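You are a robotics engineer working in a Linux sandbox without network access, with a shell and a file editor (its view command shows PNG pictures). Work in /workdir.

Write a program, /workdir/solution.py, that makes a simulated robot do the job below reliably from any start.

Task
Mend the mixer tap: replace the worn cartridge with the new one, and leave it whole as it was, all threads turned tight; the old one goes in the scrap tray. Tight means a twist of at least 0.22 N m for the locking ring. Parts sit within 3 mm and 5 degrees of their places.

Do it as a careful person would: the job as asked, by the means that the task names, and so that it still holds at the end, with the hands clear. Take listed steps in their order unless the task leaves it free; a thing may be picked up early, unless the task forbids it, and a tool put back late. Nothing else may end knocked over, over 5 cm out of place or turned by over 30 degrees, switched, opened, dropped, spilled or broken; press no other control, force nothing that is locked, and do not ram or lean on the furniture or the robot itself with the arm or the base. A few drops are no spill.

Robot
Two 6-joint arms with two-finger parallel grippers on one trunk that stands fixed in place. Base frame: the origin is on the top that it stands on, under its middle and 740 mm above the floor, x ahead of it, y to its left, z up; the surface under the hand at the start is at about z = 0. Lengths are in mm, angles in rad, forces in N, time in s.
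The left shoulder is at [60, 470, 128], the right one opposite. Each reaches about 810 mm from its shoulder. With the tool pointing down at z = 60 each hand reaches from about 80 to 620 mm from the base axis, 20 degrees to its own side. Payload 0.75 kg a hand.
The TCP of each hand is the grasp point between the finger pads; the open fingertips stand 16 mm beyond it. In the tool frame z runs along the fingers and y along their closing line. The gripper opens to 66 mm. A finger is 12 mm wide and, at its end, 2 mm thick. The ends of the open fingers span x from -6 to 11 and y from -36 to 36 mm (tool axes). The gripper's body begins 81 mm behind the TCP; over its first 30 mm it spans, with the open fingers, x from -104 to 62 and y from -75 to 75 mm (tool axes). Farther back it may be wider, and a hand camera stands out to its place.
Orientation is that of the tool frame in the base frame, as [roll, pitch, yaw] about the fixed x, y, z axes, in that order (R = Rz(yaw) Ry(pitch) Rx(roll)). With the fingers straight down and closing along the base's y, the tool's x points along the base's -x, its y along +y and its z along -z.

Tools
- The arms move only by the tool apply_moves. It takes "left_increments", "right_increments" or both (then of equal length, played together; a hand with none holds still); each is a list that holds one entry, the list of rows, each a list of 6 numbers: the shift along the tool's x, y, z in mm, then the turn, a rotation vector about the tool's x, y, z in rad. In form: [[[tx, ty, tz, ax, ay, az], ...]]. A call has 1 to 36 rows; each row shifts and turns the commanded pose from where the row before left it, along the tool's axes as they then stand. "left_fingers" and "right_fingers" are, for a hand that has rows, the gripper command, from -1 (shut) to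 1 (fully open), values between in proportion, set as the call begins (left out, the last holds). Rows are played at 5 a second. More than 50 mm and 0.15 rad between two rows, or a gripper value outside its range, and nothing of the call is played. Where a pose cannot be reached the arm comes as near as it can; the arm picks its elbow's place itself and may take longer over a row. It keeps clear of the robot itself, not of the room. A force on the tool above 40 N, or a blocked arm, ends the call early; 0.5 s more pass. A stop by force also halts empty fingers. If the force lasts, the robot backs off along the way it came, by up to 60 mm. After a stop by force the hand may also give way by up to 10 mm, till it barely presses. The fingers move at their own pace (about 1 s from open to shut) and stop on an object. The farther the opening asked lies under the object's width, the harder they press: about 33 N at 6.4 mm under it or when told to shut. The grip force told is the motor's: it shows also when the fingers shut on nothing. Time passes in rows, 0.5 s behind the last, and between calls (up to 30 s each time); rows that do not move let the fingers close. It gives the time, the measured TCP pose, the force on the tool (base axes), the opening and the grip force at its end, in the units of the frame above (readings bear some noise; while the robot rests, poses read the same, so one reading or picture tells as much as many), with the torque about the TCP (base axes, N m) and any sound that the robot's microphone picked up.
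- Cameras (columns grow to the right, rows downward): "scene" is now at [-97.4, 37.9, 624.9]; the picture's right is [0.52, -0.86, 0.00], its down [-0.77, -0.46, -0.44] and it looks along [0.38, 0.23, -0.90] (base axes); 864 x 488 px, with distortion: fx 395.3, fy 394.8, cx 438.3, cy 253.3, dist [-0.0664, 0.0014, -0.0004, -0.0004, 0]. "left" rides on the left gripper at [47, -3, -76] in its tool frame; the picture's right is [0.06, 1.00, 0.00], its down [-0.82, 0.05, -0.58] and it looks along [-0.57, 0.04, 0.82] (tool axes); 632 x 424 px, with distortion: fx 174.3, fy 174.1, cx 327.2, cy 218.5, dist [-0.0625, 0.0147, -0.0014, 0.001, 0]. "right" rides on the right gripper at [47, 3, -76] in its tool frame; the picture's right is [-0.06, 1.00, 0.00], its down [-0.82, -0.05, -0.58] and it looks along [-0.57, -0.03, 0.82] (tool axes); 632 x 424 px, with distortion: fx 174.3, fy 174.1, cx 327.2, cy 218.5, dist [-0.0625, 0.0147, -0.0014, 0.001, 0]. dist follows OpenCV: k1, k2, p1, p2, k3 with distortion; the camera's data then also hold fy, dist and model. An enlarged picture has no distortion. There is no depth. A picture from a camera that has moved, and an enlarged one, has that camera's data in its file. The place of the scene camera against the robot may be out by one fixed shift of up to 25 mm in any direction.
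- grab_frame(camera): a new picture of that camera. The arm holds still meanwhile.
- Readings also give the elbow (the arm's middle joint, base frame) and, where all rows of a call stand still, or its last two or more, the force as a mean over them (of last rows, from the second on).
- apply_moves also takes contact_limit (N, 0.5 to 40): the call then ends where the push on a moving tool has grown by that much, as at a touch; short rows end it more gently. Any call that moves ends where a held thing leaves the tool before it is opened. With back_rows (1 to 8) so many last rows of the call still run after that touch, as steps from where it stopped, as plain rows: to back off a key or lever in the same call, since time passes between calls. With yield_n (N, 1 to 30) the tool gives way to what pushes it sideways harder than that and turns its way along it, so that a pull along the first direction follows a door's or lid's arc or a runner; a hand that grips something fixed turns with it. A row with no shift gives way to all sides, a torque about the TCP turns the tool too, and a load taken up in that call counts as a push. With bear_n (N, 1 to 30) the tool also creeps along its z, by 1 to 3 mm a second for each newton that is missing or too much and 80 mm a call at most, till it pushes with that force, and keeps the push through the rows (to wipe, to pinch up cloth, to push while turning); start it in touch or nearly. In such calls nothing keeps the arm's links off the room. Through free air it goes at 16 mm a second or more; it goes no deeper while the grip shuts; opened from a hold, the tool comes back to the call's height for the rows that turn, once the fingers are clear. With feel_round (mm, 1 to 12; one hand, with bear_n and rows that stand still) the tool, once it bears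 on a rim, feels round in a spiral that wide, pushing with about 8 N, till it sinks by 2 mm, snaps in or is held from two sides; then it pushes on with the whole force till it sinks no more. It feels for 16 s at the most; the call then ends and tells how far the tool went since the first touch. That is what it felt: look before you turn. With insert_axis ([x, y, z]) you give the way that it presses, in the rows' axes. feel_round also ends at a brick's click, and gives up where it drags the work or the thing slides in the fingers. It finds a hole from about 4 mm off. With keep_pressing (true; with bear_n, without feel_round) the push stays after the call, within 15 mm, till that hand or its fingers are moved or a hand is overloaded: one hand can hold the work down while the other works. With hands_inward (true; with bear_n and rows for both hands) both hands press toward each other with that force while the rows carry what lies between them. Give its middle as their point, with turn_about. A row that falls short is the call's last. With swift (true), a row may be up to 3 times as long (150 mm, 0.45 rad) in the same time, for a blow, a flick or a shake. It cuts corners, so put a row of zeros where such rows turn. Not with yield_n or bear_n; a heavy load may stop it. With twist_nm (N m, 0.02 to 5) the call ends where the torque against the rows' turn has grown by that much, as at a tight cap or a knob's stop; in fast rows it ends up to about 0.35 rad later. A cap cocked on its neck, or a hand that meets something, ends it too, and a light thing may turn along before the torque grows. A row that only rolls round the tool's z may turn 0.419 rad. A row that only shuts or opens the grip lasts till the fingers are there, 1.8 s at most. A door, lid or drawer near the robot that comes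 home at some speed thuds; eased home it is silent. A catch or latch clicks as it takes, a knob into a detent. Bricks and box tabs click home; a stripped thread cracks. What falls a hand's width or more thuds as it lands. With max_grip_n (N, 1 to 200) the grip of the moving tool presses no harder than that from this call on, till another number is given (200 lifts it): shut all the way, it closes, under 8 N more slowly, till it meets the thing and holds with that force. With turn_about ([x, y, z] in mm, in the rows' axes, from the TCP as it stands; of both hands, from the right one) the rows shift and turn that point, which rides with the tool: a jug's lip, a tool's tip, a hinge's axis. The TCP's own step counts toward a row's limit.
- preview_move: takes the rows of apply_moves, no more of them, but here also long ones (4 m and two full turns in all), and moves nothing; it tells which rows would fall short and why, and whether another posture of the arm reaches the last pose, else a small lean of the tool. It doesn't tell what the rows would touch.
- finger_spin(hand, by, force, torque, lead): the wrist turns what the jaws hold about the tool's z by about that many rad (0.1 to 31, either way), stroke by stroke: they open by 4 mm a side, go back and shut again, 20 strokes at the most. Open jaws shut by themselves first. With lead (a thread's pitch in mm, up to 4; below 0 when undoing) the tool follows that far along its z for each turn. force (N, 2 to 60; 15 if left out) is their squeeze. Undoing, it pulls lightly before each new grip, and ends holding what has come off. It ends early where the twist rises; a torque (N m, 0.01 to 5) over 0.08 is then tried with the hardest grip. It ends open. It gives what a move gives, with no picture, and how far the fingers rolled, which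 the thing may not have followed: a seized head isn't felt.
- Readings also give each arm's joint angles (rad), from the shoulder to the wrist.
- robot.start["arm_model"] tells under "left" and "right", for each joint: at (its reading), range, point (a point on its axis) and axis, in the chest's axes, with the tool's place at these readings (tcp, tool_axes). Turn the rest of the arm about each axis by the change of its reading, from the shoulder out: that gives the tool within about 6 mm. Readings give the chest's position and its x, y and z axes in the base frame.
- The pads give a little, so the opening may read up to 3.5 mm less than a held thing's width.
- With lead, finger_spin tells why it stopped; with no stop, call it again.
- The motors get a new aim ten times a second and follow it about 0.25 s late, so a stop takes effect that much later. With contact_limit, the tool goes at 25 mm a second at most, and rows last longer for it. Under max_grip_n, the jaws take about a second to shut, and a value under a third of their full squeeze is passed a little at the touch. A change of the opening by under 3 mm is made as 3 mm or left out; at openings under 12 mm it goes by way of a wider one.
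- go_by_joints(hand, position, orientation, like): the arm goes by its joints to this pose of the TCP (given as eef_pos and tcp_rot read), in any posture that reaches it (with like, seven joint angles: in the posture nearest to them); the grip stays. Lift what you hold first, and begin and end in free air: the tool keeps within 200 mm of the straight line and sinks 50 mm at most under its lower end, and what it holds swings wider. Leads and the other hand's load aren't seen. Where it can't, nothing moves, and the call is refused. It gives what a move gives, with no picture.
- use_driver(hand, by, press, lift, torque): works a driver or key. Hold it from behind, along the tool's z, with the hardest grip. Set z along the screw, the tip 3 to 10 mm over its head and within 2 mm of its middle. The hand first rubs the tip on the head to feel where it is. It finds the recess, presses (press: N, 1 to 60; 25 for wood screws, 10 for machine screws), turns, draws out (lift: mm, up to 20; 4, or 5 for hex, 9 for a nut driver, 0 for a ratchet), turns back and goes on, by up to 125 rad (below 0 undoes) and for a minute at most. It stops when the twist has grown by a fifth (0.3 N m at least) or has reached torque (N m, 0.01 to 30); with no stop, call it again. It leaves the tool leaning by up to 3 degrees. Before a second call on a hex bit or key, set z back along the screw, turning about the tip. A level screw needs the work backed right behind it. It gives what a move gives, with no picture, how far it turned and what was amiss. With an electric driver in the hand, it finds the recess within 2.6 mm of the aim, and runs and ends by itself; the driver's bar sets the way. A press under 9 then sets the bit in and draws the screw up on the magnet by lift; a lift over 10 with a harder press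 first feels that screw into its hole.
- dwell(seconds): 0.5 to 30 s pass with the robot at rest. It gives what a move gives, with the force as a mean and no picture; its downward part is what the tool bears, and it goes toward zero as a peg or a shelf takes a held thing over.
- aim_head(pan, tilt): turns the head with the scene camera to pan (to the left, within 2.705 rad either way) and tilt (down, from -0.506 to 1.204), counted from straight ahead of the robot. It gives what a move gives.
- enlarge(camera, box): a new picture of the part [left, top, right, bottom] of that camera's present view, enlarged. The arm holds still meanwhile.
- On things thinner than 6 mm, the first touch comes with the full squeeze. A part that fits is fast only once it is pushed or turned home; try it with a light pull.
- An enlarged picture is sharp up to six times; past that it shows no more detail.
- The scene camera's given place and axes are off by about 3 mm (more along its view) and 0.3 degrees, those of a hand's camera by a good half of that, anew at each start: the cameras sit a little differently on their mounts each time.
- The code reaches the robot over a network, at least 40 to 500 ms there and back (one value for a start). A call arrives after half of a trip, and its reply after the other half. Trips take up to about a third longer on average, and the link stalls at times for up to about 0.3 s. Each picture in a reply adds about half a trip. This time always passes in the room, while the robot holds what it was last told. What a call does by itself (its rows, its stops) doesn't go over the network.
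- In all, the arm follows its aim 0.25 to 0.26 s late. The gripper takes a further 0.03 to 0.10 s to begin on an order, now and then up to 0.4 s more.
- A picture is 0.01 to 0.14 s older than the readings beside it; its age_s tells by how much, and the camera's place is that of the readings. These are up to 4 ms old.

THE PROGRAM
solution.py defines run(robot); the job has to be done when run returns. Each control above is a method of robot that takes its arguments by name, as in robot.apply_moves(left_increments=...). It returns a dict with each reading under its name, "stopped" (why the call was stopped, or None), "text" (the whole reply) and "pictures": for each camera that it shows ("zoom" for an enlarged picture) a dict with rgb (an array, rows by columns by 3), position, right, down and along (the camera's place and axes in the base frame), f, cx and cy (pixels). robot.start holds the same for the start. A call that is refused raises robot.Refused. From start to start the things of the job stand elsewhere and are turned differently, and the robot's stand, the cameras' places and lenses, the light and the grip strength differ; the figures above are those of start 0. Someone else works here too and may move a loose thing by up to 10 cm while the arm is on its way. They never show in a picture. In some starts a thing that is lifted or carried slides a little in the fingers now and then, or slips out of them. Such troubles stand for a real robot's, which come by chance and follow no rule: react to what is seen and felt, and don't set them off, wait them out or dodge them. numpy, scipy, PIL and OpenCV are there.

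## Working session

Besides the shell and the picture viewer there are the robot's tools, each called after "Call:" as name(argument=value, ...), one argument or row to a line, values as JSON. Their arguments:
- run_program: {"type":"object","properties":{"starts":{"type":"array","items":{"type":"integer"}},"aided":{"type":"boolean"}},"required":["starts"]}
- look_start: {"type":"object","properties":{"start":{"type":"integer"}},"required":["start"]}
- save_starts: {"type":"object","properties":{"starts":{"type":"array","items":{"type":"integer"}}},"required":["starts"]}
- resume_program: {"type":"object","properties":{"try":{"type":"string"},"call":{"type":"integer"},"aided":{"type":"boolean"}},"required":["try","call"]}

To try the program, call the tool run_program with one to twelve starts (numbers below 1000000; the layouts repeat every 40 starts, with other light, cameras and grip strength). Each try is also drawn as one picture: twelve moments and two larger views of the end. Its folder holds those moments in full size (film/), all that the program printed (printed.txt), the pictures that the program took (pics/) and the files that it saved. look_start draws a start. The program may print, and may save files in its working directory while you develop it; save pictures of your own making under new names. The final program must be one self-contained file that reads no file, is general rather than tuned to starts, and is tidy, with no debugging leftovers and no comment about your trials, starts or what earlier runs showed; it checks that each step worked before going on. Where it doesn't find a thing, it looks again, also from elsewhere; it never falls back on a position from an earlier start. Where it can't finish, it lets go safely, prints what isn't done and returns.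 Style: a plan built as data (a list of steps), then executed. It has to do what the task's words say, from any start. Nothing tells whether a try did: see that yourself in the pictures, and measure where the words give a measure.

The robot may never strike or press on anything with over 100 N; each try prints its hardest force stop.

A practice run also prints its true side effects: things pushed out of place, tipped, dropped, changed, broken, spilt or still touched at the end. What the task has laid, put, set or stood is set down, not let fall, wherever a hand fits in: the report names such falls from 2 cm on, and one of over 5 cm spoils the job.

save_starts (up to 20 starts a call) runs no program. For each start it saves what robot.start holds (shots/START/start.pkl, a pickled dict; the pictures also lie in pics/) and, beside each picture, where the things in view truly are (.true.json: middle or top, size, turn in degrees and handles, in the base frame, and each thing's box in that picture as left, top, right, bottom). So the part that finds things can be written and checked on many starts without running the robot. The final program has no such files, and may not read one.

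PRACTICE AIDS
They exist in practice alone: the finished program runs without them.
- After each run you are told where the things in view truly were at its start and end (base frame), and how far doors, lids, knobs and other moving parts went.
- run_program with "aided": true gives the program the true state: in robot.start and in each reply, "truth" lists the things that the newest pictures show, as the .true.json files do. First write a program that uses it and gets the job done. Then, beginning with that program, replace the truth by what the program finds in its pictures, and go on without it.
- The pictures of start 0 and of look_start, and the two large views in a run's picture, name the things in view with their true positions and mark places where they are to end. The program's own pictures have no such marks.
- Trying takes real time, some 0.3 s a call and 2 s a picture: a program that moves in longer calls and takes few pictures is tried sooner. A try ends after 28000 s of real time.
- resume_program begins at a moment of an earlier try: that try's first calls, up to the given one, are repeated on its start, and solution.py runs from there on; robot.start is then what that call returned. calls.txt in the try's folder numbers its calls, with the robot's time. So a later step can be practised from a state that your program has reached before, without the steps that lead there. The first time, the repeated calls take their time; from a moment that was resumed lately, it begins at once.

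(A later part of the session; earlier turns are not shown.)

View /workdir/v/a.png

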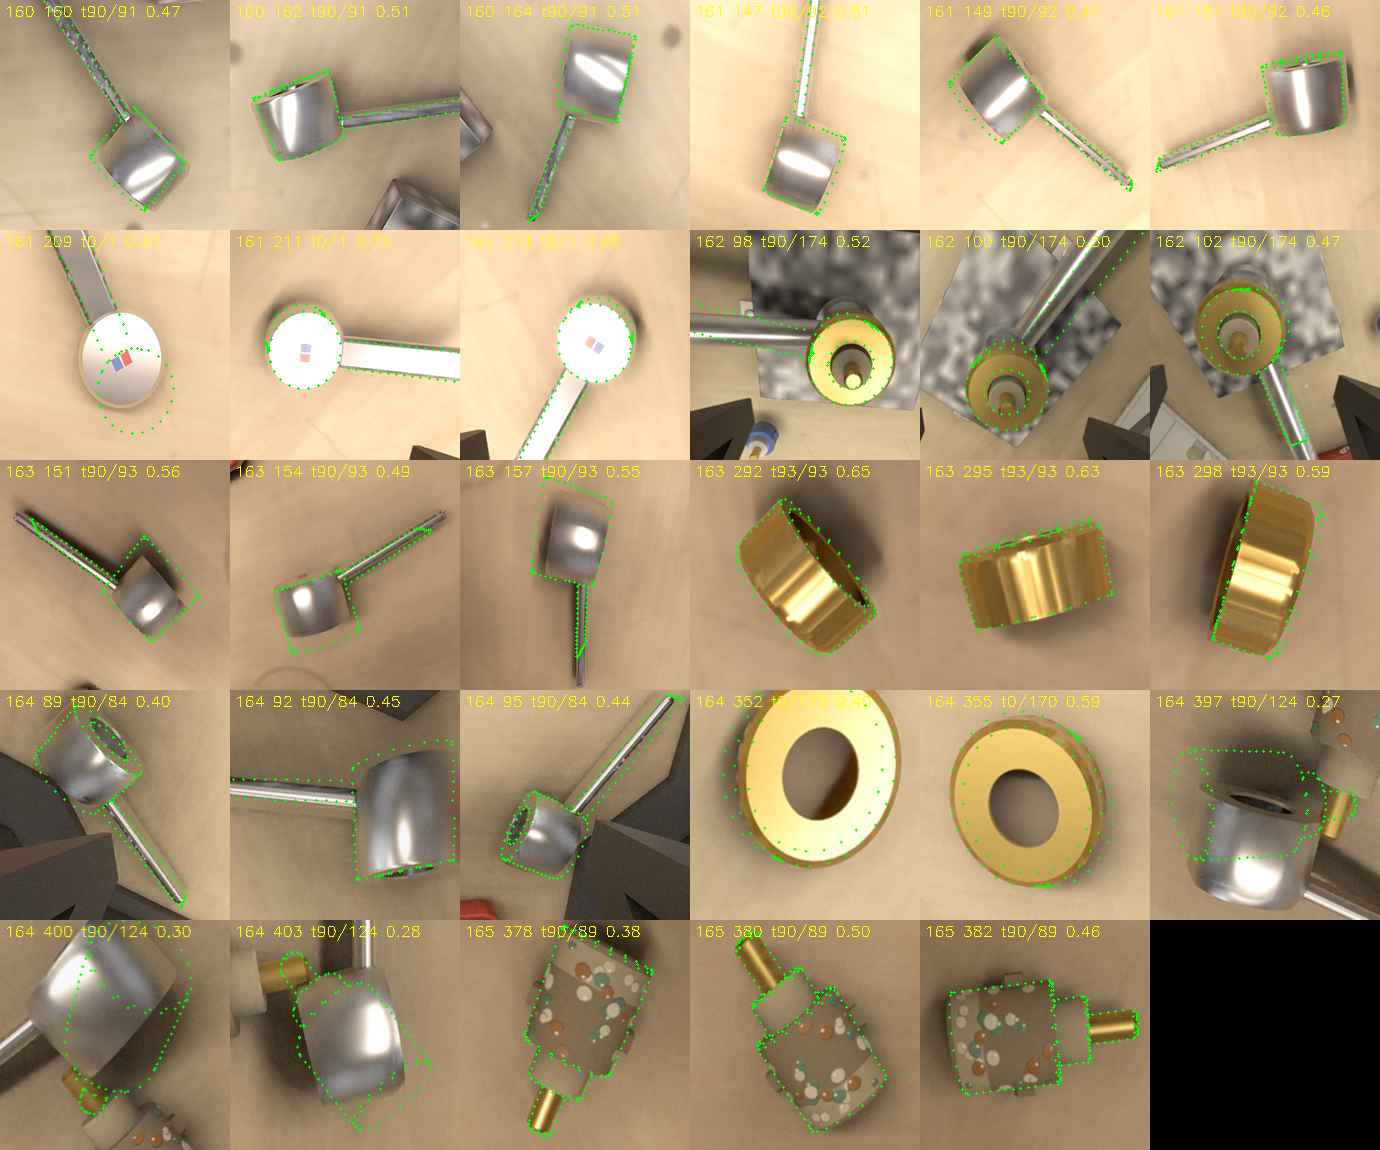

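```bash
cd /workdir && ls && wc -l src/* && cat build.sh && cat ed.py && cat lg.py
```

```text
an1.py
an10.py
an11.py
an12.py
an13.py
an14.py
an15.py
an16.py
an17.py
an18.py
an19.py
an2.py
an20.py
an21.py
an22.py
an23.py
an24.py
an25.py
an26.py
an3.py
an4.py
an5.py
an6.py
an7.py
an8.py
an9.py
ba.py
ba2.py
base.py
build.sh
dev.py
dev_drop.py
dev_exp.py
dev_tail.py
dev_truth.py
ed.py
exp.py
g1.py
g2.py
g3.py
g4.py
lg.py
lib.py
model1.py
montage.py
names.py
off.py
pics
plot.py
rec.py
runs
sh1.py
shots
solution.py
src
src_v1
src_v2
src_v3
src_v4
start0
survey.py
t1.py
t2.py
t3.py
v
    19 src/10_head.py
    90 src/20_poses.py
   363 src/30_hand.py
   188 src/40_view.py
    80 src/50_models.py
   133 src/55_calib.py
   138 src/57_parts.py
   185 src/58_match.py
    58 src/59_fallen.py
    92 src/60_table.py
   654 src/70_job.py
    37 src/80_plan.py
  2037 total
#!/bin/bash
# build.sh [extra files...]: solution.py = src + extras
cd /workdir; cat src/[1-8]*.py "$@" > solution.py; mkdir -p /tmp/b; (cd /tmp/b && python3 -c "import runpy; runpy.run_path('/workdir/solution.py')" && python3 /workdir/names.py /workdir/solution.py); wc -l solution.py
def edit(path, *pairs):
    s=open(path).read()
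    for a,b in pairs:
        assert s.count(a)==1,(path,a,s.count(a)); s=s.replace(a,b)
    open(path,'w').write(s)
import sys,re
# lg.py run start pattern [from to]
run,s=sys.argv[1:3]; pat=sys.argv[3] if len(sys.argv)>3 else ''; lo,hi=(map(int,sys.argv[4:6]) if len(sys.argv)>5 else (0,99999)); n=0
for l in open(f'runs/{run}_start{s}/log.txt'):
    l=l.rstrip(); m=re.match(r' *(\d+) ',l)
    if m: n=int(m[1])
    if lo<=n<=hi and re.search(pat,l):
        if m and re.match(r' *\d+ +[\d.]+ [lr] ',l): l='%d %s %s%s'%(n,l[12],'/'.join(l[14:58].split()[0].split('/')[-3:])[-24:],re.sub(' +',' ',l[58:])); l=re.sub(r'stopped in row \d+ \(\w+ hand\): (.{0,40}).*?(heard.*)?$',r'STOP \1 \2',l)
        print(re.sub(' +',' ',l)[:200])
```

```bash
cd /workdir && cat src/10_head.py src/20_poses.py src/30_hand.py
```

```text
"""Replace the worn cartridge of a mixer tap.

Lengths are in mm, angles in rad, forces in N. Poses are 4 x 4 matrices in the base frame.
The frame of a part has its origin in the middle of its foot and z up along its axis.
"""
import copy
from itertools import islice, product

import cv2
import numpy as np
from scipy.ndimage import gaussian_filter, gaussian_filter1d, map_coordinates
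from scipy.spatial import cKDTree
from scipy.spatial.transform import Rotation


class Trouble(Exception):
    """A step cannot go on as planned."""


# ---------------------------------------------------------------- poses

def rotation(vector):
    return cv2.Rodrigues(np.array(vector, float))[0]


def rotation_vector(matrix):
    return cv2.Rodrigues(np.ascontiguousarray(matrix[:3, :3]))[0].ravel()


def frame(position, axes=np.eye(3)):
    pose = np.eye(4)
    pose[:3, :3], pose[:3, 3] = axes, position
    return pose


def upright(position, yaw=0.0):
    return frame(position, rotation([0, 0, yaw]))


def pointing_down(position, yaw):
    """Tool pose with the fingers straight down and the hand camera on the side of yaw."""
    return upright(position, yaw) @ np.diag([1.0, -1.0, -1.0, 1.0])


def raised(pose, height):
    return frame([0, 0, height]) @ pose


def at_height(pose, height):
    return raised(pose, height - pose[2, 3])


def backed(tool, distance):
    """A tool pose drawn back along the fingers."""
    return tool @ frame([0, 0, -distance])


def around(point, reach):
    """Points on a level circle."""
    angles = np.linspace(0, 2 * np.pi, 12, endpoint=False)
    return np.asarray(point) + reach * np.column_stack([np.cos(angles), np.sin(angles), 0 * angles])


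def inverse(pose):
    return frame(-pose[:3, :3].T @ pose[:3, 3], pose[:3, :3].T)


def placed(pose, points):
    return np.asarray(points, float) @ pose[:3, :3].T + pose[:3, 3]


def each_placed(poses, points):
    return points @ poses[:, :3, :3].swapaxes(1, 2) + poses[:, None, :3, 3]


def difference(goal, pose):
    """Shift and turn, in base axes, that lead from pose to goal."""
    return np.r_[goal[:3, 3] - pose[:3, 3], rotation_vector(goal[:3, :3] @ pose[:3, :3].T)]


def yaw_of(pose):
    return np.arctan2(pose[1, 0], pose[0, 0])


def wrapped(angle, period=2 * np.pi):
    return (angle + period / 2) % period - period / 2


def length(vectors):
    return np.linalg.norm(vectors, axis=-1)


def unit(vectors):
    return vectors / np.maximum(length(vectors), 1e-9)[..., None]


def span(reach, step):
    return np.arange(-int(reach / step), int(reach / step) + 1) * step


def lattice(*axes):
    return np.stack(np.meshgrid(*axes), -1).reshape(-1, len(axes))


def turns(yaws, pitches, rolls):
    """The rotations for all these angles, in degrees."""
    return Rotation.from_euler("ZYX", lattice(yaws, pitches, rolls), degrees=True).as_matrix()


# ---------------------------------------------------------------- arms

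JOINTS = [0, 1, 3, 4, 5, 6]
STIFFNESS = np.array([90.0, 200, 220, 20, 37, 10])     # of the joints, in N m per rad
DRAG = 6.0                          # the push that the joints' friction feigns on the way down
FINGERTIP = 16.0
CAMERA_PLACE = {"left": [46.4, -2.8, -75.9], "right": [46.4, 2.8, -75.9]}
POST = np.zeros(2)                  # the foot of the head's post
HEAD_AIMS = [(1.1, 1.2), (-1.1, 1.2), (0.1, 1.12)]


class Chain:
    """Kinematics of one arm."""

    def __init__(self, model, chest):
        self.rest = np.array(model["at"])[JOINTS]
        self.points = np.array(model["point"])[JOINTS] + chest
        self.axes = unit(np.array(model["axis"])[JOINTS])
        self.low, self.high = np.array(model["range"])[JOINTS].T
        self.low[2] += 0.30             # nearly stretched, the arm falls short of its aims
        self.low[4], self.high[4] = 0.3, self.high[4] - 0.05
        left, _, right = np.linalg.svd(np.array(model["tool_axes"]).T)
        self.tool = frame(np.array(model["tcp"]) + chest, left @ right)
        self.shoulder = self.points[0, :2]

    def corrected(self, offsets, lift):
        """The same arm with its joints beyond their readings by offsets, and standing higher by lift."""
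        chain = copy.copy(self)
        chain.rest, chain.points, chain.tool = self.rest - offsets, self.points + [0, 0, lift], raised(self.tool, lift)
        return chain

    def forward(self, angles, with_jacobian=False):
        pose, axes, points = np.eye(4), [], []
        for axis, point, angle in zip(self.axes, self.points, angles - self.rest):
            axes.append(pose[:3, :3] @ axis)
            points.append(placed(pose, point))
            turn = rotation(axis * angle)
            pose = pose @ frame(point - turn @ point, turn)
        pose = pose @ self.tool
        if not with_jacobian:
            return pose
        return pose, np.hstack([np.cross(axes, pose[:3, 3] - points), axes]).T

    def solve(self, goal, angles=None):
        """Joint angles for a pose, near the given ones or elbow up; None if there are none."""
        fresh = angles is None
        if fresh:
            x, y = goal[:2, 3] - self.shoulder
            angles = np.array([np.arctan2(y, x) * self.axes[0, 2], 0, 1.6, 0, 1.54, 0])
            angles[5] = wrapped(yaw_of(goal) - yaw_of(self.forward(angles)))
        for _ in range(40):
            pose, jacobian = self.forward(angles, True)
            error = difference(goal, pose)
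            if length(error[:3]) < 0.01 and length(error[3:]) < 1e-4:
                return np.r_[angles[:5], wrapped(angles[5])] if fresh else angles
            step = np.linalg.lstsq(jacobian, error, rcond=None)[0]
            angles = angles + step / max(1.0, np.abs(step).max() / 0.3)
        return None

    def allows(self, angles, margin=0.02):
        return angles is not None and bool(np.all((angles > self.low + margin) & (angles < self.high - margin)))


class Eye:
    """One of the robot's cameras."""

    def __init__(self, robot, side):
        self.robot, self.side = robot, side
        self.wood = None                # the table top's colour in this camera

    def look(self, points=None):
        """A new picture; enlarged around the points if there are any."""
        if points is None:
            view = self.view_of(self.robot.grab_frame(camera=self.side)["pictures"][self.side])
            self.wood = view.table_colour() if self.wood is None else self.wood
        else:
            if self.wood is None:
                self.look()
            box = View(self.robot.start["pictures"][self.side], self.camera).box_round(points)
            view = self.view_of(self.robot.enlarge(camera=self.side, box=box)["pictures"]["zoom"])
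        view.colours = Colours(view.rgb, self.wood)
        return view


class Head(Eye):
    """The scene camera."""

    def __init__(self, robot):
        super().__init__(robot, "scene")
        self.shift = np.zeros(3)        # of its true place from the stated one
        self.stated = stated_pose(robot.start["pictures"]["scene"])

    @property
    def camera(self):
        return frame(self.shift) @ self.stated

    def view_of(self, picture):
        self.stated = stated_pose(picture)
        return View(picture, self.camera)

    def survey(self):
        """Pictures of the whole table, the one straight ahead first."""
        views = []
        for pan, tilt in HEAD_AIMS:
            self.robot.aim_head(pan=pan, tilt=tilt)
            views.insert(0, self.look())
        return views


class Hand(Eye):
    """One arm with its gripper and camera. It corrects for the joints' zero errors and friction."""

    def __init__(self, robot, side):
        super().__init__(robot, side)
        self.chain = Chain(robot.start["arm_model"][side], np.array(robot.start["chest position"]))
        self.true = self.chain          # where the readings really put the tool
        self.bias = np.zeros(6)         # learnt part of the lead that the command needs
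        self._read(robot.start)
        self.command = self.reading
        camera = stated_pose(robot.start["pictures"][side])
        self.stated_mount = frame(CAMERA_PLACE[side], self.reading[:3, :3].T @ camera[:3, :3])
        self.stated_error = frame(camera[:3, 3] - placed(self.reading, CAMERA_PLACE[side]))
        self.mount = self.stated_mount  # the camera in the tool frame
        self.measured = False           # whether the mount has been fitted to pictures
        self.home = pointing_down([300, 0.93 * self.chain.shoulder[1], 326], np.pi)
        self.part = self.held = None    # what it carries, and its pose in the tool frame

    # -- state

    def _read(self, reply):
        roll, pitch, yaw = reply[self.side + "_tcp_rot"]
        axes = rotation([0, 0, yaw]) @ rotation([0, pitch, 0]) @ rotation([roll, 0, 0])
        self.reading = frame(reply[self.side + "_eef_pos"], axes)
        angles = np.array(reply[self.side + "_joint angles"])[JOINTS]
        exact = self.chain.solve(self.reading, angles)
        self.angles = angles if exact is None else exact
        self.force = np.array(reply.get(self.side + "_mean force", reply[self.side + "_force"]))
        self.twist = float(np.array(reply[self.side + "_torque"]) @ axes[:, 2])
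        self.width = reply[self.side + "_gripper_width"]
        text = reply.get("text", "")
        self.stopped = reply.get("stopped") or ("out of reach" if "hand out of reach" in text else None)
        self.heard = "".join(line for line in text.splitlines() if line.startswith("heard:"))

    @property
    def tool(self):
        return self.true.forward(self.angles)

    def reaches(self, goal, margin=0.04):
        return self.chain.allows(self.true.solve(goal), margin)

    def yaw_for(self, place, wrist):
        """The yaw that the tool has over a place when its last joint stands at wrist."""
        x, y = np.asarray(place)[:2] - self.chain.shoulder
        return np.arctan2(y, x) + np.pi + wrist + (self.chain.rest - self.true.rest)[5]

    # -- pictures

    @property
    def camera(self):
        return self.tool @ self.mount

    def view_of(self, picture):
        angles = self.chain.solve(inverse(self.stated_error) @ stated_pose(picture) @ inverse(self.stated_mount), self.angles)
        view = View(picture, None)
        view.angles = self.angles if angles is None else angles
        view.pose = self.true.forward(view.angles) @ self.mount
        view.covered = finger_mask(view, self)
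        return view

    def level_by(self, seen):
        """Correct the zero errors of the wrist by a thing on the table that was seen at this pose."""
        tool, jacobian = self.true.forward(self.angles, True)
        offsets = np.linalg.solve(jacobian[3:5, 3:5], np.cross(seen[:3, 2], [0, 0, 1])[:2])
        turned = self.true.corrected(np.r_[0, 0, 0, offsets, 0], 0)
        seen = turned.forward(self.angles) @ inverse(tool) @ seen
        self.true = turned.corrected(np.zeros(6), -seen[2, 3])
        return at_height(seen, 0)

    # -- moves

    def _rows(self, commands):
        rows, last = [], self.command
        for command in commands:
            step = inverse(last) @ command
            turn = rotation_vector(step)
            parts = int(max(length(step[:3, 3]) / 49, length(turn) / 0.148)) + 1
            for part in range(parts):
                shift = rotation(-turn * part / parts) @ step[:3, 3] / parts
                rows.append(np.r_[shift, turn / parts].tolist())
            last = command
        return rows

    def _play(self, rows, **options):
        for first in range(0, len(rows), 36):
            batch = rows[first:first + 36]
            self._read(self.robot.apply_moves(**{self.side + "_increments": [batch]}, **options))
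            if self.stopped:
                self.command = self.reading
                return False
            for row in batch:
                self.command = self.command @ frame(row[:3], rotation(row[3:]))
        return True

    def _lead(self, directions, angles):
        """How far the command must run ahead of joints that move in these directions."""
        load = 0.035 * (length(self.chain.forward(angles)[:2, 3] - self.chain.shoulder) - 250)
        friction = np.array([2.5, 11.5 + load, 8, 2, 3.5, 2.5])
        return self.bias + (directions * friction - [0, 6.5 + load, 0, 0, 0, 0]) / 1000

    def _commands(self, path):
        steps = np.diff([self.angles, *path], axis=0)
        return [self.chain.forward(angles + self._lead(np.tanh(step / 0.002), angles))
                for angles, step in zip(path, steps)]

    def follow(self, path):
        """Go through a list of joint angles. False if the move was stopped."""
        before = path[-2] if len(path) > 1 else self.angles
        if not self._play(self._rows(self._commands(path))):
            return False
        self._learn(np.where(np.abs(path[-1] - before) > 0.004, np.sign(path[-1] - before), 0), 0.4)
        return True

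    def _lag(self):
        aim = self.chain.solve(self.command, self.angles)
        return self._lead(np.zeros(6), self.angles) if aim is None else aim - self.angles

    def _learn(self, directions, gain):
        surprise = np.clip(self._lag() - self._lead(directions, self.angles), -0.01, 0.01)
        self.bias = self.bias + gain * np.abs(directions) * surprise

    def _posture(self, pose, wrist=None, near=None):
        """Joint angles for a pose, with the last one set if it is given. Far out the tool leans as much as it has to."""
        outward = unit(np.r_[pose[:2, 3] - self.chain.shoulder, 0])
        for lean in np.arange(0, 0.6, 0.015):
            angles = self.true.solve(frame(pose[:3, 3], rotation(np.cross(outward, [0, 0, lean])) @ pose[:3, :3]), near)
            if angles is not None and self.chain.allows(np.r_[angles[:5], 0], 0.04):
                return angles if wrist is None else np.r_[angles[:5], wrist]
        raise Trouble("the %s arm cannot reach there" % self.side)

    def move(self, goal, step=15):
        """Go straight to a nearby pose. False if the move was stopped."""
        start, path = self.tool, [self.angles]
        change = difference(goal, start)
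        count = int(max(length(change[:3]) / step, length(change[3:]) / 0.12)) + 1
        for share in np.arange(1, count + 1) / count:
            pose = frame(start[:3, 3] + share * change[:3], rotation(share * change[3:]) @ start[:3, :3])
            path.append(self._posture(pose, near=path[-1]))
        return self.follow(path[1:])

    def route(self, goal, height, berth):
        """Joint angles for going up to height, across round the camera post, and down to the goal."""
        start, final = self.tool, self.true.solve(goal)
        if not self.chain.allows(final, 0.04):
            final = self._posture(goal, np.clip(wrapped(yaw_of(goal) - self.yaw_for(goal[:2, 3], 0)), -3, 3))
        here, there = start[:2, 3], goal[:2, 3]
        first, last = max(height, start[2, 3]), max(height, goal[2, 3])
        path = [self._posture(at_height(start, z), self.angles[5]) for z in spaced(start[2, 3], first, 30)]
        count = int(max(length(there - here) / 30, abs(last - first) / 30, abs(final[5] - self.angles[5]) / 0.135)) + 1
        for share in np.arange(0, count + 1) / count:
            place = here + (there - here) * share
            for centre, room in ((POST, berth), (self.chain.shoulder, 220)):
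                ends = min(length(here - centre) + 450 * share, length(there - centre) + 450 * (1 - share), room)
                place = centre + unit(place - centre) * max(length(place - centre), ends)
            pose = frame(np.r_[place, first + (last - first) * share], goal[:3, :3])
            path.append(self._posture(pose, self.angles[5] + (final[5] - self.angles[5]) * share))
        path += [self._posture(at_height(goal, z), final[5]) for z in [last, *spaced(last, goal[2, 3], 25)][:-1]]
        return path + [final]

    def clears_robot(self, path):
        """Whether the hand keeps clear of the robot itself on a path."""
        commands = [self.command, *self._commands(path)[::-(len(path) // 36 + 1)][::-1]]
        places = np.array(commands)[1:, :2, 3]
        if length(places - POST).min() > 200 and length(places - self.chain.shoulder).min() > 260:
            return True
        rows = [np.r_[step[:3, 3], rotation_vector(step)].tolist() for step in np.linalg.inv(commands[:-1]) @ commands[1:]]
        answer = self.robot.preview_move(**{self.side + "_increments": [rows]})["text"]
        return "every row is in reach" in answer or "the other arm" in answer       # which is taken away first

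    def gets_to(self, goal, height):
        try:
            return self.reaches(goal) and self.reaches(backed(goal, 45)) and self.clears_robot(self.route(goal, height, 230))
        except Trouble:
            return False

    def travel(self, goal, height):
        path = self.route(goal, height, 170)
        if not self.follow(path if self.clears_robot(path) else self.route(goal, height, 230)):
            raise Trouble("the %s arm was stopped on its way (%s)" % (self.side, self.stopped))

    def _change_to(self, pose):
        """The change of the joint angles that leads to a pose close by."""
        error = difference(pose, self.tool)
        if length(error[:3]) > 35 or length(error[3:]) > 0.35:
            raise Trouble("the %s hand is not where it should be" % self.side)
        return self._posture(pose, near=self.angles) - self.angles

    def nudge(self, change, learn=True):
        """Ask the joints for one small change, each from the edge of its friction."""
        directions = np.sign(change) * (np.abs(change) > np.array([0.8, 1.2, 1.2, 1.2, 1.2, 3]) / 1000)
        lag, lead, before = self._lag(), self._lead(directions, self.angles), self.angles
        lead = np.where((directions == 0) | (directions * (lag - lead) > 0), lag, lead)
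        free = self._play(self._rows([self.chain.forward(before + np.abs(directions) * change + lead)]))
        if free and learn:
            self._learn(directions * ((self.angles - before) * directions > 0.0015), 0.6)
        return free

    def settle(self, goal, across=0.5, along=1.5, tries=8):
        """Bring the fingertips, or the foot of what they carry, exactly to a nearby pose of the tool.

        The wrist, which moves more finely than the arm, takes up the last of the error.
        """
        tip = frame([0, 0, 8] if self.part is None else self.held[:3, 3])
        for _ in range(tries):
            pose, jacobian = self.true.forward(self.angles, True)
            jacobian[:3] += np.cross(jacobian[3:].T, pose[:3, :3] @ tip[:3, 3]).T
            error = difference(goal @ tip, pose @ tip)
            level = abs(error[2]) < along
            if level and length(error[:2]) < across and length(error[3:]) < 0.015 or self.force[2] > 19:
                break
            change = np.r_[0, 0, 0, np.linalg.solve(jacobian[[0, 1, 5], 3:], error[[0, 1, 5]])]
            if not level or length((error - jacobian @ change)[3:]) > 0.012:
                change = self._change_to(goal)
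            if not self.nudge(change):
                raise Trouble("the %s hand met something" % self.side)

    def lower(self, goal, step=2.5, push=7.0, slanting=False):
        """Go down to a pose in small steps, straight or along the fingers. True if the tool met that push on the way."""
        way = goal[:3, 2] / goal[2, 2] if slanting else np.array([0, 0, 1.0])
        for _ in range(int(max(0, self.tool[2, 3] - goal[2, 3]) / step) + 12):
            left = self.tool[2, 3] - goal[2, 3]
            if left < 0.7:
                return False
            change = self._change_to(frame(way * max(left - step, 0)) @ goal)
            if not self.nudge(change, learn=self.force[2] < DRAG + 3) or self.force[2] > DRAG + push:
                return True
        return True

    def _leaning(self, force):
        """The command under which the tool pushes straight down with this force."""
        change = -force * self.true.forward(self.angles, True)[1][2] * [0, 1, 1, 0, 0, 0] / STIFFNESS / 1000
        return self.chain.forward(self.angles + change + self._lead(np.sign(change), self.angles))

    def press(self, force):
        """Push down; below zero pull up; with zero stop pushing."""
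        return self._play(self._rows([self._leaning(force)]))

    def roll(self, angle, force=None, advance=0.0, pace=0.3, **options):
        """Turn about the tool's axis (clockwise from above), pushing with a force and going along the axis."""
        count = int(abs(angle) / pace) + 1
        rows = [] if force is None else self._rows([self._leaning(force)])
        return self._play(rows + [[0, 0, advance / count, 0, 0, angle / count]] * count, **options)

    def fingers(self, opening):
        self._play(self._rows([self._leaning(0)]), **{self.side + "_fingers": float(np.clip(opening / 33 - 1, -1, 1))})
        return self.width


def spaced(start, end, step):
    """Even steps from start, which is left out, to end."""
    count = int(np.ceil(abs(end - start) / step - 0.01))
    return list(np.linspace(start, end, count + 1)[1:])
```

```bash
cd /workdir && cat src/40_view.py src/50_models.py src/55_calib.py
```

```text
# ---------------------------------------------------------------- pictures

def stated_pose(picture):
    left, _, right = np.linalg.svd(np.column_stack([picture[axis] for axis in ("right", "down", "along")]))
    return frame(picture["position"], left @ right)


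class View:
    """A picture with its lens and the pose of its camera."""

    def __init__(self, picture, pose):
        self.rgb, self.pose, self.angles = picture["rgb"], pose, None
        self.focal = np.array([picture["f"], picture.get("fy", picture["f"])])
        self.centre = np.array([picture["cx"], picture["cy"]])
        self.distortion = np.array(picture.get("dist", np.zeros(5)), float)
        self.size = np.array(self.rgb.shape[1::-1])
        self.covered = np.zeros(self.rgb.shape[:2], np.uint8)       # by the fingers
        self.colours = None

    def pixels(self, points, camera=None):
        """Where points appear; those behind or far beside the camera land outside the picture."""
        local = placed(inverse(self.pose if camera is None else camera), points)
        depth = np.maximum(local[..., 2], 1e-3)
        x, y = local[..., 0] / depth, local[..., 1] / depth
        k1, k2, p1, p2, _ = self.distortion
        square = np.minimum(x * x + y * y, 6)
        gain = 1 + k1 * square + k2 * square * square
        bent = np.stack([x * gain + 2 * p1 * x * y + p2 * (square + 2 * x * x),
                         y * gain + p1 * (square + 2 * y * y) + 2 * p2 * x * y], -1)
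        return np.clip(self.centre + self.focal * bent, -1e4, 1e4)

    def on_level(self, pixels, height):
        """The points of a level plane that these pixels show."""
        flat = ((np.reshape(pixels, (-1, 1, 2)) - self.centre) / self.focal).astype(float)
        flat = cv2.undistortPoints(flat, np.eye(3), self.distortion)[:, 0]
        rays = np.column_stack([flat, np.ones(len(flat))]) @ self.pose[:3, :3].T
        return self.pose[:3, 3] + rays * ((height - self.pose[2, 3]) / np.minimum(rays[:, 2:], -1e-3))

    def box_round(self, points):
        pixels = np.clip(self.pixels(points), 0, self.size)
        low, high = pixels.min(0), pixels.max(0)
        half = self.size / 2 * np.clip(((high - low + 8) / self.size).max(), 1 / 6, 1)
        middle = np.clip((low + high) / 2, half, self.size - half)
        return [int(round(edge)) for edge in np.r_[middle - half, middle + half]]

    def read(self, image, points):
        """The values of an image at the places where points appear; NaN outside it."""
        return sample(image, self.pixels(points))

    def cover(self, balls):
        """Count what lies behind these balls as covered."""
        radii = self.focal[0] * balls[:, 3] / np.maximum(placed(inverse(self.pose), balls[:, :3])[:, 2], 10)
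        for pixel, radius in zip(self.pixels(balls[:, :3]).astype(int), radii):
            cv2.circle(self.covered, pixel.tolist(), int(radius) + 4, 1, -1)

    def table_colour(self):
        """The log colour of the table top, which serves as the white balance."""
        log = log_colour(self.rgb)
        red, yellow = log[..., 0] - log[..., 1], log[..., 1] - log[..., 2]
        likely = (log[..., 1] > 4.1) & (yellow > 0.16) & (yellow < 0.6) & (self.rgb.max(2) < 250)
        votes, reds, yellows = np.histogram2d(red[likely], yellow[likely], [60, 44], [[0, 0.6], [0.16, 0.6]],
                                              weights=(np.exp(log[..., 1]) * yellow)[likely] ** 2)
        row, column = np.unravel_index(gaussian_filter(votes, 2).argmax(), votes.shape)
        alike = likely & (np.hypot(red - reds[row], yellow - yellows[column]) < 0.06)
        if alike.sum() < 500:
            raise Trouble("the table top is not in sight")
        return np.median(log[alike], axis=0)


def log_colour(rgb):
    return np.log(cv2.GaussianBlur(rgb.astype(np.float32), (0, 0), 0.8) + 4)


class Colours:
    """How much redder, yellower and lighter than the table top each pixel is, and what it may show."""

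    def __init__(self, rgb, wood):
        log = log_colour(rgb) - wood
        self.warmth = rgb.astype(np.float32) / np.exp(wood) @ [1, 0, -0.72]
        self.redness, self.yellowness, self.light = log[..., 0] - log[..., 1], log[..., 1] - log[..., 2], log[..., 1]
        self.tones = [self.light, 2 * self.redness, 2 * self.yellowness]
        self.dark = self.light < -1.1
        self.blue = (self.redness + self.yellowness < -0.85) & (self.light > -1.8)
        self.not_blue = ~self.blue
        self.red = (self.redness > 0.35) & (self.yellowness < 0.1) & (log[..., 0] > -1.2)
        self.brass = (self.yellowness > 0.28) & (self.redness < 0.4) & (self.light > -2.4)
        self.grey = (self.yellowness < -0.13) & ~self.blue & ~self.red
        self.wood = ~(self.dark | self.blue | self.red | self.brass | self.grey)


def sample(image, pixels):
    return map_coordinates(image.astype(np.float32, copy=False), [pixels[..., 1], pixels[..., 0]], order=1, cval=np.nan)


class Plan:
    """A grid over a level plane, for maps seen from above."""

    def __init__(self, middle, reach, cell, height):
        axis = np.arange(-reach, reach + cell / 2, cell)
        x, y = np.meshgrid(axis + middle[0], axis + middle[1])
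        self.points, self.cell = np.dstack([x, y, np.full(x.shape, float(height))]), cell

    def map(self, view, image):
        return np.nan_to_num(view.read(image, self.points)).astype(np.float32)

    def rectangle(self, half, yaw, reach):
        """A stencil of a rectangle turned by yaw, in a square of the given reach."""
        axis = np.arange(-(reach // self.cell), reach // self.cell + 1) * self.cell
        x, y = np.meshgrid(axis, axis)
        along, across = x * np.cos(yaw) + y * np.sin(yaw), y * np.cos(yaw) - x * np.sin(yaw)
        return ((np.abs(along) < half[0]) & (np.abs(across) < half[1])).astype(np.float32)

    def best_rectangle(self, inside, outside, half, band, yaws):
        """The pose and score of the rectangle with the most of one map in it and of the other round it."""
        best, reach = (None, -np.inf), length(np.add(half, band))
        for yaw in yaws:
            core = self.rectangle(half, yaw, reach)
            rim = self.rectangle(np.add(half, band), yaw, reach) - core
            score = sum(cv2.filter2D(image, -1, stencil / stencil.sum(), borderType=cv2.BORDER_CONSTANT)
                        for image, stencil in ((inside, core), (outside, rim)))
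            if score.max() > best[1]:
                best = upright(self.points[np.unravel_index(score.argmax(), score.shape)], yaw), score.max()
        return best


class Edges:
    """Points on the edges of a model, each with the edge's direction, matched to a picture."""

    def __init__(self, view, camera, points, tangents, channels, reach, least, signed=False):
        """camera is the camera's pose in the model's frame. Looks for the strongest step within reach pixels.

        With signed, only a rise of the one channel toward the right of the edge's direction counts.
        """
        centres = view.pixels(points, camera)
        along = unit(view.pixels(points + 0.1 * tangents, camera) - centres)
        normals = np.column_stack([-along[:, 1], along[:, 0]])
        offsets = np.arange(-reach - 4, reach + 4.01, 0.5)
        lines = centres[:, None] + offsets[:, None] * normals[:, None]
        profiles = np.array([sum(sample(channel, lines + side * along[:, None]) for side in (-2.5, -0.8, 0.8, 2.5)) / 4
                             for channel in channels])
        slopes = gaussian_filter1d(np.nan_to_num(profiles), 2.4, axis=2, order=1) * 6
        strength = (slopes[0] if signed else np.sqrt((slopes ** 2).sum(0)))[:, 7:-7]
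        offsets, rows = offsets[7:-7], np.arange(len(points))
        peaks = (strength[:, 1:-1] >= strength[:, :-2]) & (strength[:, 1:-1] >= strength[:, 2:])
        worth = peaks * np.minimum(strength[:, 1:-1], 4 * least + 0.1 * strength[:, 1:-1])
        best = 1 + (worth * (1 - 0.6 * np.abs(offsets[1:-1]) / reach)).argmax(1)
        before, peak, after = (strength[rows, best + side] for side in (-1, 0, 1))
        fine = 0.25 * (before - after) / np.minimum(before - 2 * peak + after, -1e-6)
        self.inside = np.isfinite(profiles).all((0, 2))
        self.found = self.inside & (peak > least) & peaks[rows, best - 1]
        self.view, self.points, self.normals = view, points[self.found], normals[self.found]
        self.targets = (centres + (offsets[best] + fine)[:, None] * normals)[self.found]

    def misses(self, camera):
        """How far, in pixels, each matched point lies from its edge."""
        return ((self.view.pixels(self.points, camera) - self.targets) * self.normals).sum(1)


class Spot:
    """A point of a model matched to a pixel. It counts as much as many points on edges."""

    def __init__(self, view, point, pixel):
        self.view, self.point, self.pixel = view, point, pixel

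    def misses(self, camera):
        return np.tile((self.view.pixels(self.point, camera) - self.pixel) / 3, 120)


def robust_fit(misses, values, spread, scale, rounds=5):
    """The values, about spread away from zero, that make the misses least. Misses beyond scale count little."""
    for _ in range(rounds):
        now = misses(values)
        slopes = np.array([misses(values + step) - now for step in np.diag(spread * 1e-4)]) / 1e-4
        weighted = slopes * 0.2 / (scale ** 2 + now ** 2)
        values = values - spread * np.linalg.solve(weighted @ slopes.T + np.eye(len(values)), weighted @ now + values / spread)
    return values


def polyline(corners, spacing):
    """Points along a chain of straight edges, clear of the corners, and their directions."""
    points, tangents = [], []
    for start, end in zip(np.array(corners[:-1], float), np.array(corners[1:], float)):
        count = max(2, int(length(end - start) / spacing))
        points.append(start + (end - start) * ((np.arange(count) + 1) / (count + 1))[:, None])
        tangents.append(np.tile(unit(end - start), (count, 1)))
    return np.vstack(points), np.vstack(tangents)


# ---------------------------------------------------------------- shapes

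BLOCK = np.array([84.1, 74.1])      # half sizes of the stone block, along and across the spout
BLOCK_TOP = 40.0
HUB_TOP = 191.0                     # with the hot and cold mark on it
MARK_PITCH = 5.3                    # from the middle of the red square to that of the blue one
NO_EDGES = (np.zeros((0, 3)), np.zeros((0, 3)))


def finger_outline(width, beyond=(22, 30)):
    """The corners of the outline of each fingertip as the hand camera sees it, in the tool frame."""
    outer, inner = beyond
    one = np.array([[8.3 + 0.21 * outer, 2 + 0.41 * outer, FINGERTIP - outer], [8.3, 2, FINGERTIP], [8.3, 0, FINGERTIP],
                    [-1.35, 0, FINGERTIP], [-1.35 - 0.17 * inner, 0, FINGERTIP - inner]]) + [0, width / 2, 0]
    return one, one[::-1] * [1, -1, 1]


def finger_edges(width):
    return lines(1.0, *(corners[k:k + 2] for corners in finger_outline(width) for k in (0, 2, 3)))


def finger_mask(view, hand):
    """The pixels that the fingers cover, with a margin."""
    mask = np.zeros(view.rgb.shape[:2], np.uint8)
    for corners, side in zip(finger_outline(hand.width, (60, 80)), (1, -1)):
        ring = np.vstack([corners, [10, side * 90, -60]])
        points = np.vstack([np.linspace(a, b, 12) for a, b in zip(ring, np.roll(ring, -1, 0))])
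        cv2.fillPoly(mask, [view.pixels(points, hand.mount).round().astype(np.int32)], 1)
    size = 2 * int(view.focal[0] / 130) + 3
    return cv2.dilate(mask, np.ones((size, size), np.uint8))


def balls(start, end, radius):
    """A rod as a row of balls: x, y, z and radius."""
    centres = np.linspace(start, end, int(length(np.subtract(end, start)) / 8) + 2)
    return np.column_stack([centres, np.full(len(centres), float(radius))])


def balls_at(pose, local):
    return np.column_stack([placed(pose, local[:, :3]), local[:, 3]])


def circles(*sizes):
    """Points on level circles, given by radius and height, and their directions."""
    rings = [(radius, height, angle) for radius, height in sizes
             for angle in np.linspace(0, 2 * np.pi, int(2 * radius) + 24, endpoint=False)]
    radius, height, angle = np.array(rings).T
    cos, sin = np.cos(angle), np.sin(angle)
    return np.column_stack([radius * cos, radius * sin, height]), np.column_stack([-sin, cos, 0 * cos])


def lines(spacing, *chains):
    return joined(*(polyline(corners, spacing) for corners in chains))


def flank_lines(eye, drums):
    """The straight outlines of drums (radius, foot, top) as seen from an eye."""
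    chains = []
    for radius, foot, top in drums:
        for side in (1, -1) if length(eye[:2]) > radius else ():
            angle = np.arctan2(eye[1], eye[0]) + side * np.arccos(radius / length(eye[:2]))
            chains.append([[radius * np.cos(angle), radius * np.sin(angle), z] for z in (foot, top)])
    return lines(1.0, *chains)


def joined(*edges):
    return tuple(np.vstack(part) for part in zip(NO_EDGES, *edges))


def hidden(points, eye, drums):
    """Which points lie behind one of the drums (radius, foot, top) as seen from an eye."""
    rays, covered = eye - points + 1e-6, np.zeros(len(points), bool)
    nearest = -(points[:, :2] * rays[:, :2]).sum(1) / (rays[:, :2] ** 2).sum(1)
    for radius, *ends in drums:
        enters, leaves = np.sort((np.array(ends)[:, None] - points[:, 2]) / rays[:, 2], axis=0)
        share = np.clip(nearest, np.maximum(enters, 0), leaves)
        covered |= (leaves > 0) & (length(points[:, :2] + rays[:, :2] * share[:, None]) < radius)
    return covered


# ---------------------------------------------------------------- the tap and the arm's errors

def find_block(view):
    """The pose in a picture of the table that looks most like the tap's stone block, and a score for it."""
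    colours = view.colours
    size = max(1.0, view.focal[0] / 130)
    rough = cv2.GaussianBlur(np.abs(colours.light - cv2.GaussianBlur(colours.light, (0, 0), 1.5 * size)), (0, 0), 1.5 * size)
    mean = cv2.GaussianBlur(colours.light, (0, 0), 2 * size)
    stone = colours.grey * np.clip(rough / 0.15, 0, 1) * np.clip((0.1 - mean) / 0.3, 0, 1) * (mean > -1.5)
    plan = Plan([250, 0], 560, 5, BLOCK_TOP)
    pose, score = plan.best_rectangle(plan.map(view, stone), 0.7 * plan.map(view, colours.wood), BLOCK, 25,
                                      np.radians(np.arange(0, 180, 10)))
    return at_height(pose, 0), score


def blobs(mask, least=4):
    """The connected parts of a mask, as arrays of pixels, largest first."""
    count, labels, stats, _ = cv2.connectedComponentsWithStats(mask.astype(np.uint8))
    order = [k for k in 1 + np.argsort(-stats[1:, 4]) if stats[k, 4] >= least][:40]
    return [np.argwhere(labels == k)[:, ::-1].astype(float) for k in order]


def find_mark(view, near, reach):
    """The pixels of the red and of the blue square on the lever's hub near a point, or None."""
    colours, spots = view.colours, []
    for mask in (colours.red, colours.redness + colours.yellowness < -0.7):
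        spots.append([])
        for blob in blobs(mask):
            ground = view.on_level(blob, near[2])
            size = ground.std(0)
            if length(ground.mean(0) - near) < reach and 0.8 < size[:2].min() and size.max() < 3.5:
                spots[-1].append((blob.mean(0), ground.mean(0)))
    pairs = [(abs(length(hot[1] - cold[1]) - MARK_PITCH), hot[0], cold[0]) for hot in spots[0] for cold in spots[1]]
    best = min(pairs, key=lambda pair: pair[0], default=None)
    return np.array(best[1:]) if best is not None and best[0] < 2.5 else None


def mark_pose(view, mark, height):
    """The pose of the mark, with x along the lever."""
    hot, cold = view.on_level(mark, height)
    return upright((hot + cold) / 2, np.arctan2(*(cold - hot)[1::-1]) - np.pi / 2)


class Calibration:
    """Finds the arm's zero errors, its camera's true mount and the tap's pose in one fit.

    The landmarks are the fingertips, the edges of the block and the hot and cold mark on the lever.
    """

    SPREAD = np.array([0.004, 0.004, 0.05, 0.05, 0.07] + [2.0] * 3 + [0.003] * 3 + [100.0, 100.0, 1.0, 3.0])

    def __init__(self, hand):
        self.hand, self.values, self.origin = hand, np.zeros(15), np.eye(4)
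        self.fingers, self.sights = [], []

    def _chain(self, values):
        return self.hand.chain.corrected(np.r_[0, values[:5]], values[14])

    def _mount(self, values):
        return frame(values[5:8]) @ self.hand.stated_mount @ frame([0, 0, 0], rotation(values[8:11]))

    def _tap(self, values):
        return self.origin @ upright([*values[11:13], 0], values[13])

    def _camera(self, view, values):
        """The camera's pose in the tap's frame."""
        return inverse(self._tap(values)) @ self._chain(values).forward(view.angles) @ self._mount(values)

    @property
    def tap(self):
        return self._tap(self.values)

    def _fit(self, scale):
        def misses(values):
            parts = [edges.misses(self._mount(values)) for edges in self.fingers]
            for sight in self.sights:
                camera = self._camera(sight["view"], values)
                parts += [edges.misses(camera) for edges in sight["edges"]]
            return np.concatenate(parts)
        self.values = robust_fit(misses, self.values, self.SPREAD, scale)
        self.hand.true, self.hand.mount, self.hand.measured = self._chain(self.values), self._mount(self.values), True

    def add_fingers(self, view):
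        """True if the fingertips were seen clearly."""
        light = np.log(view.rgb.mean(2, dtype=np.float32) + 20)
        points, tangents = finger_edges(self.hand.width)
        for reach in (11, 5, 2, 1):
            self.fingers = [Edges(view, self._mount(self.values), points, tangents, [light],
                                  reach * view.focal[0] / 174, 0.15, signed=True)]
            self._fit(reach / 2 + 0.3)
        return np.sum(np.abs(self.fingers[0].misses(self.hand.mount)) < 1.2) > 0.6 * len(points)

    def _match(self, sight, reach):
        view = sight["view"]
        camera = self._camera(view, self.values)
        corners = np.column_stack([BLOCK * [[1, 1], [-1, 1], [-1, -1], [1, -1], [1, 1]], np.full(5, BLOCK_TOP)])
        points, tangents = polyline(corners, 4.0)
        clear = (sample(view.covered, view.pixels(points, camera)) == 0) & ~hidden(points, camera[:3, 3], [(27, BLOCK_TOP, HUB_TOP)])
        sight["edges"] = [Edges(view, camera, points[clear], tangents[clear], [view.colours.warmth], reach, 0.06, signed=True),
                          sight["mark"]]

    def add_tap(self, view):
        """Add a picture from above the whole tap. False if it does not show the tap."""
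        mark = find_mark(view, placed(self.tap, [0, 0, HUB_TOP]), 55 if not self.sights else 15)
        if mark is None:
            return False
        if not self.sights:
            lever = mark_pose(view, mark, HUB_TOP)
            plan = Plan(lever[:3, 3], 160, 2, BLOCK_TOP)
            seen = plan.map(view, 1.0 - view.covered)
            stone, table = (seen * (plan.map(view, image) - 0.5) for image in (view.colours.grey, view.colours.wood))
            pose, score = plan.best_rectangle(stone, table, BLOCK, 16, yaw_of(lever) + np.radians(np.arange(-14, 15, 2)))
            if score < 0.4:
                return False
            self.origin = at_height(pose, 0)
        sight = {"view": view, "mark": Spot(view, [0, 0, HUB_TOP], mark.mean(0))}
        self.sights.append(sight)
        sight["edges"] = [sight["mark"]]
        if len(self.sights) > 1:
            self._fit(4)
        for reach in (30, 12, 6, 3):
            for each in self.sights if reach < 10 else [sight]:
                self._match(each, reach)
            self._fit(reach / 4)
        return True

    def agreeing(self):
        """In how many pictures both the block's edges and the mark lie where the fit puts them."""
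        cameras = [self._camera(sight["view"], self.values) for sight in self.sights]
        return sum(np.sum(np.abs(sight["edges"][0].misses(camera)) < 1.5) > 35 and np.abs(sight["mark"].misses(camera)).max() < 1
                   for sight, camera in zip(self.sights, cameras))
```

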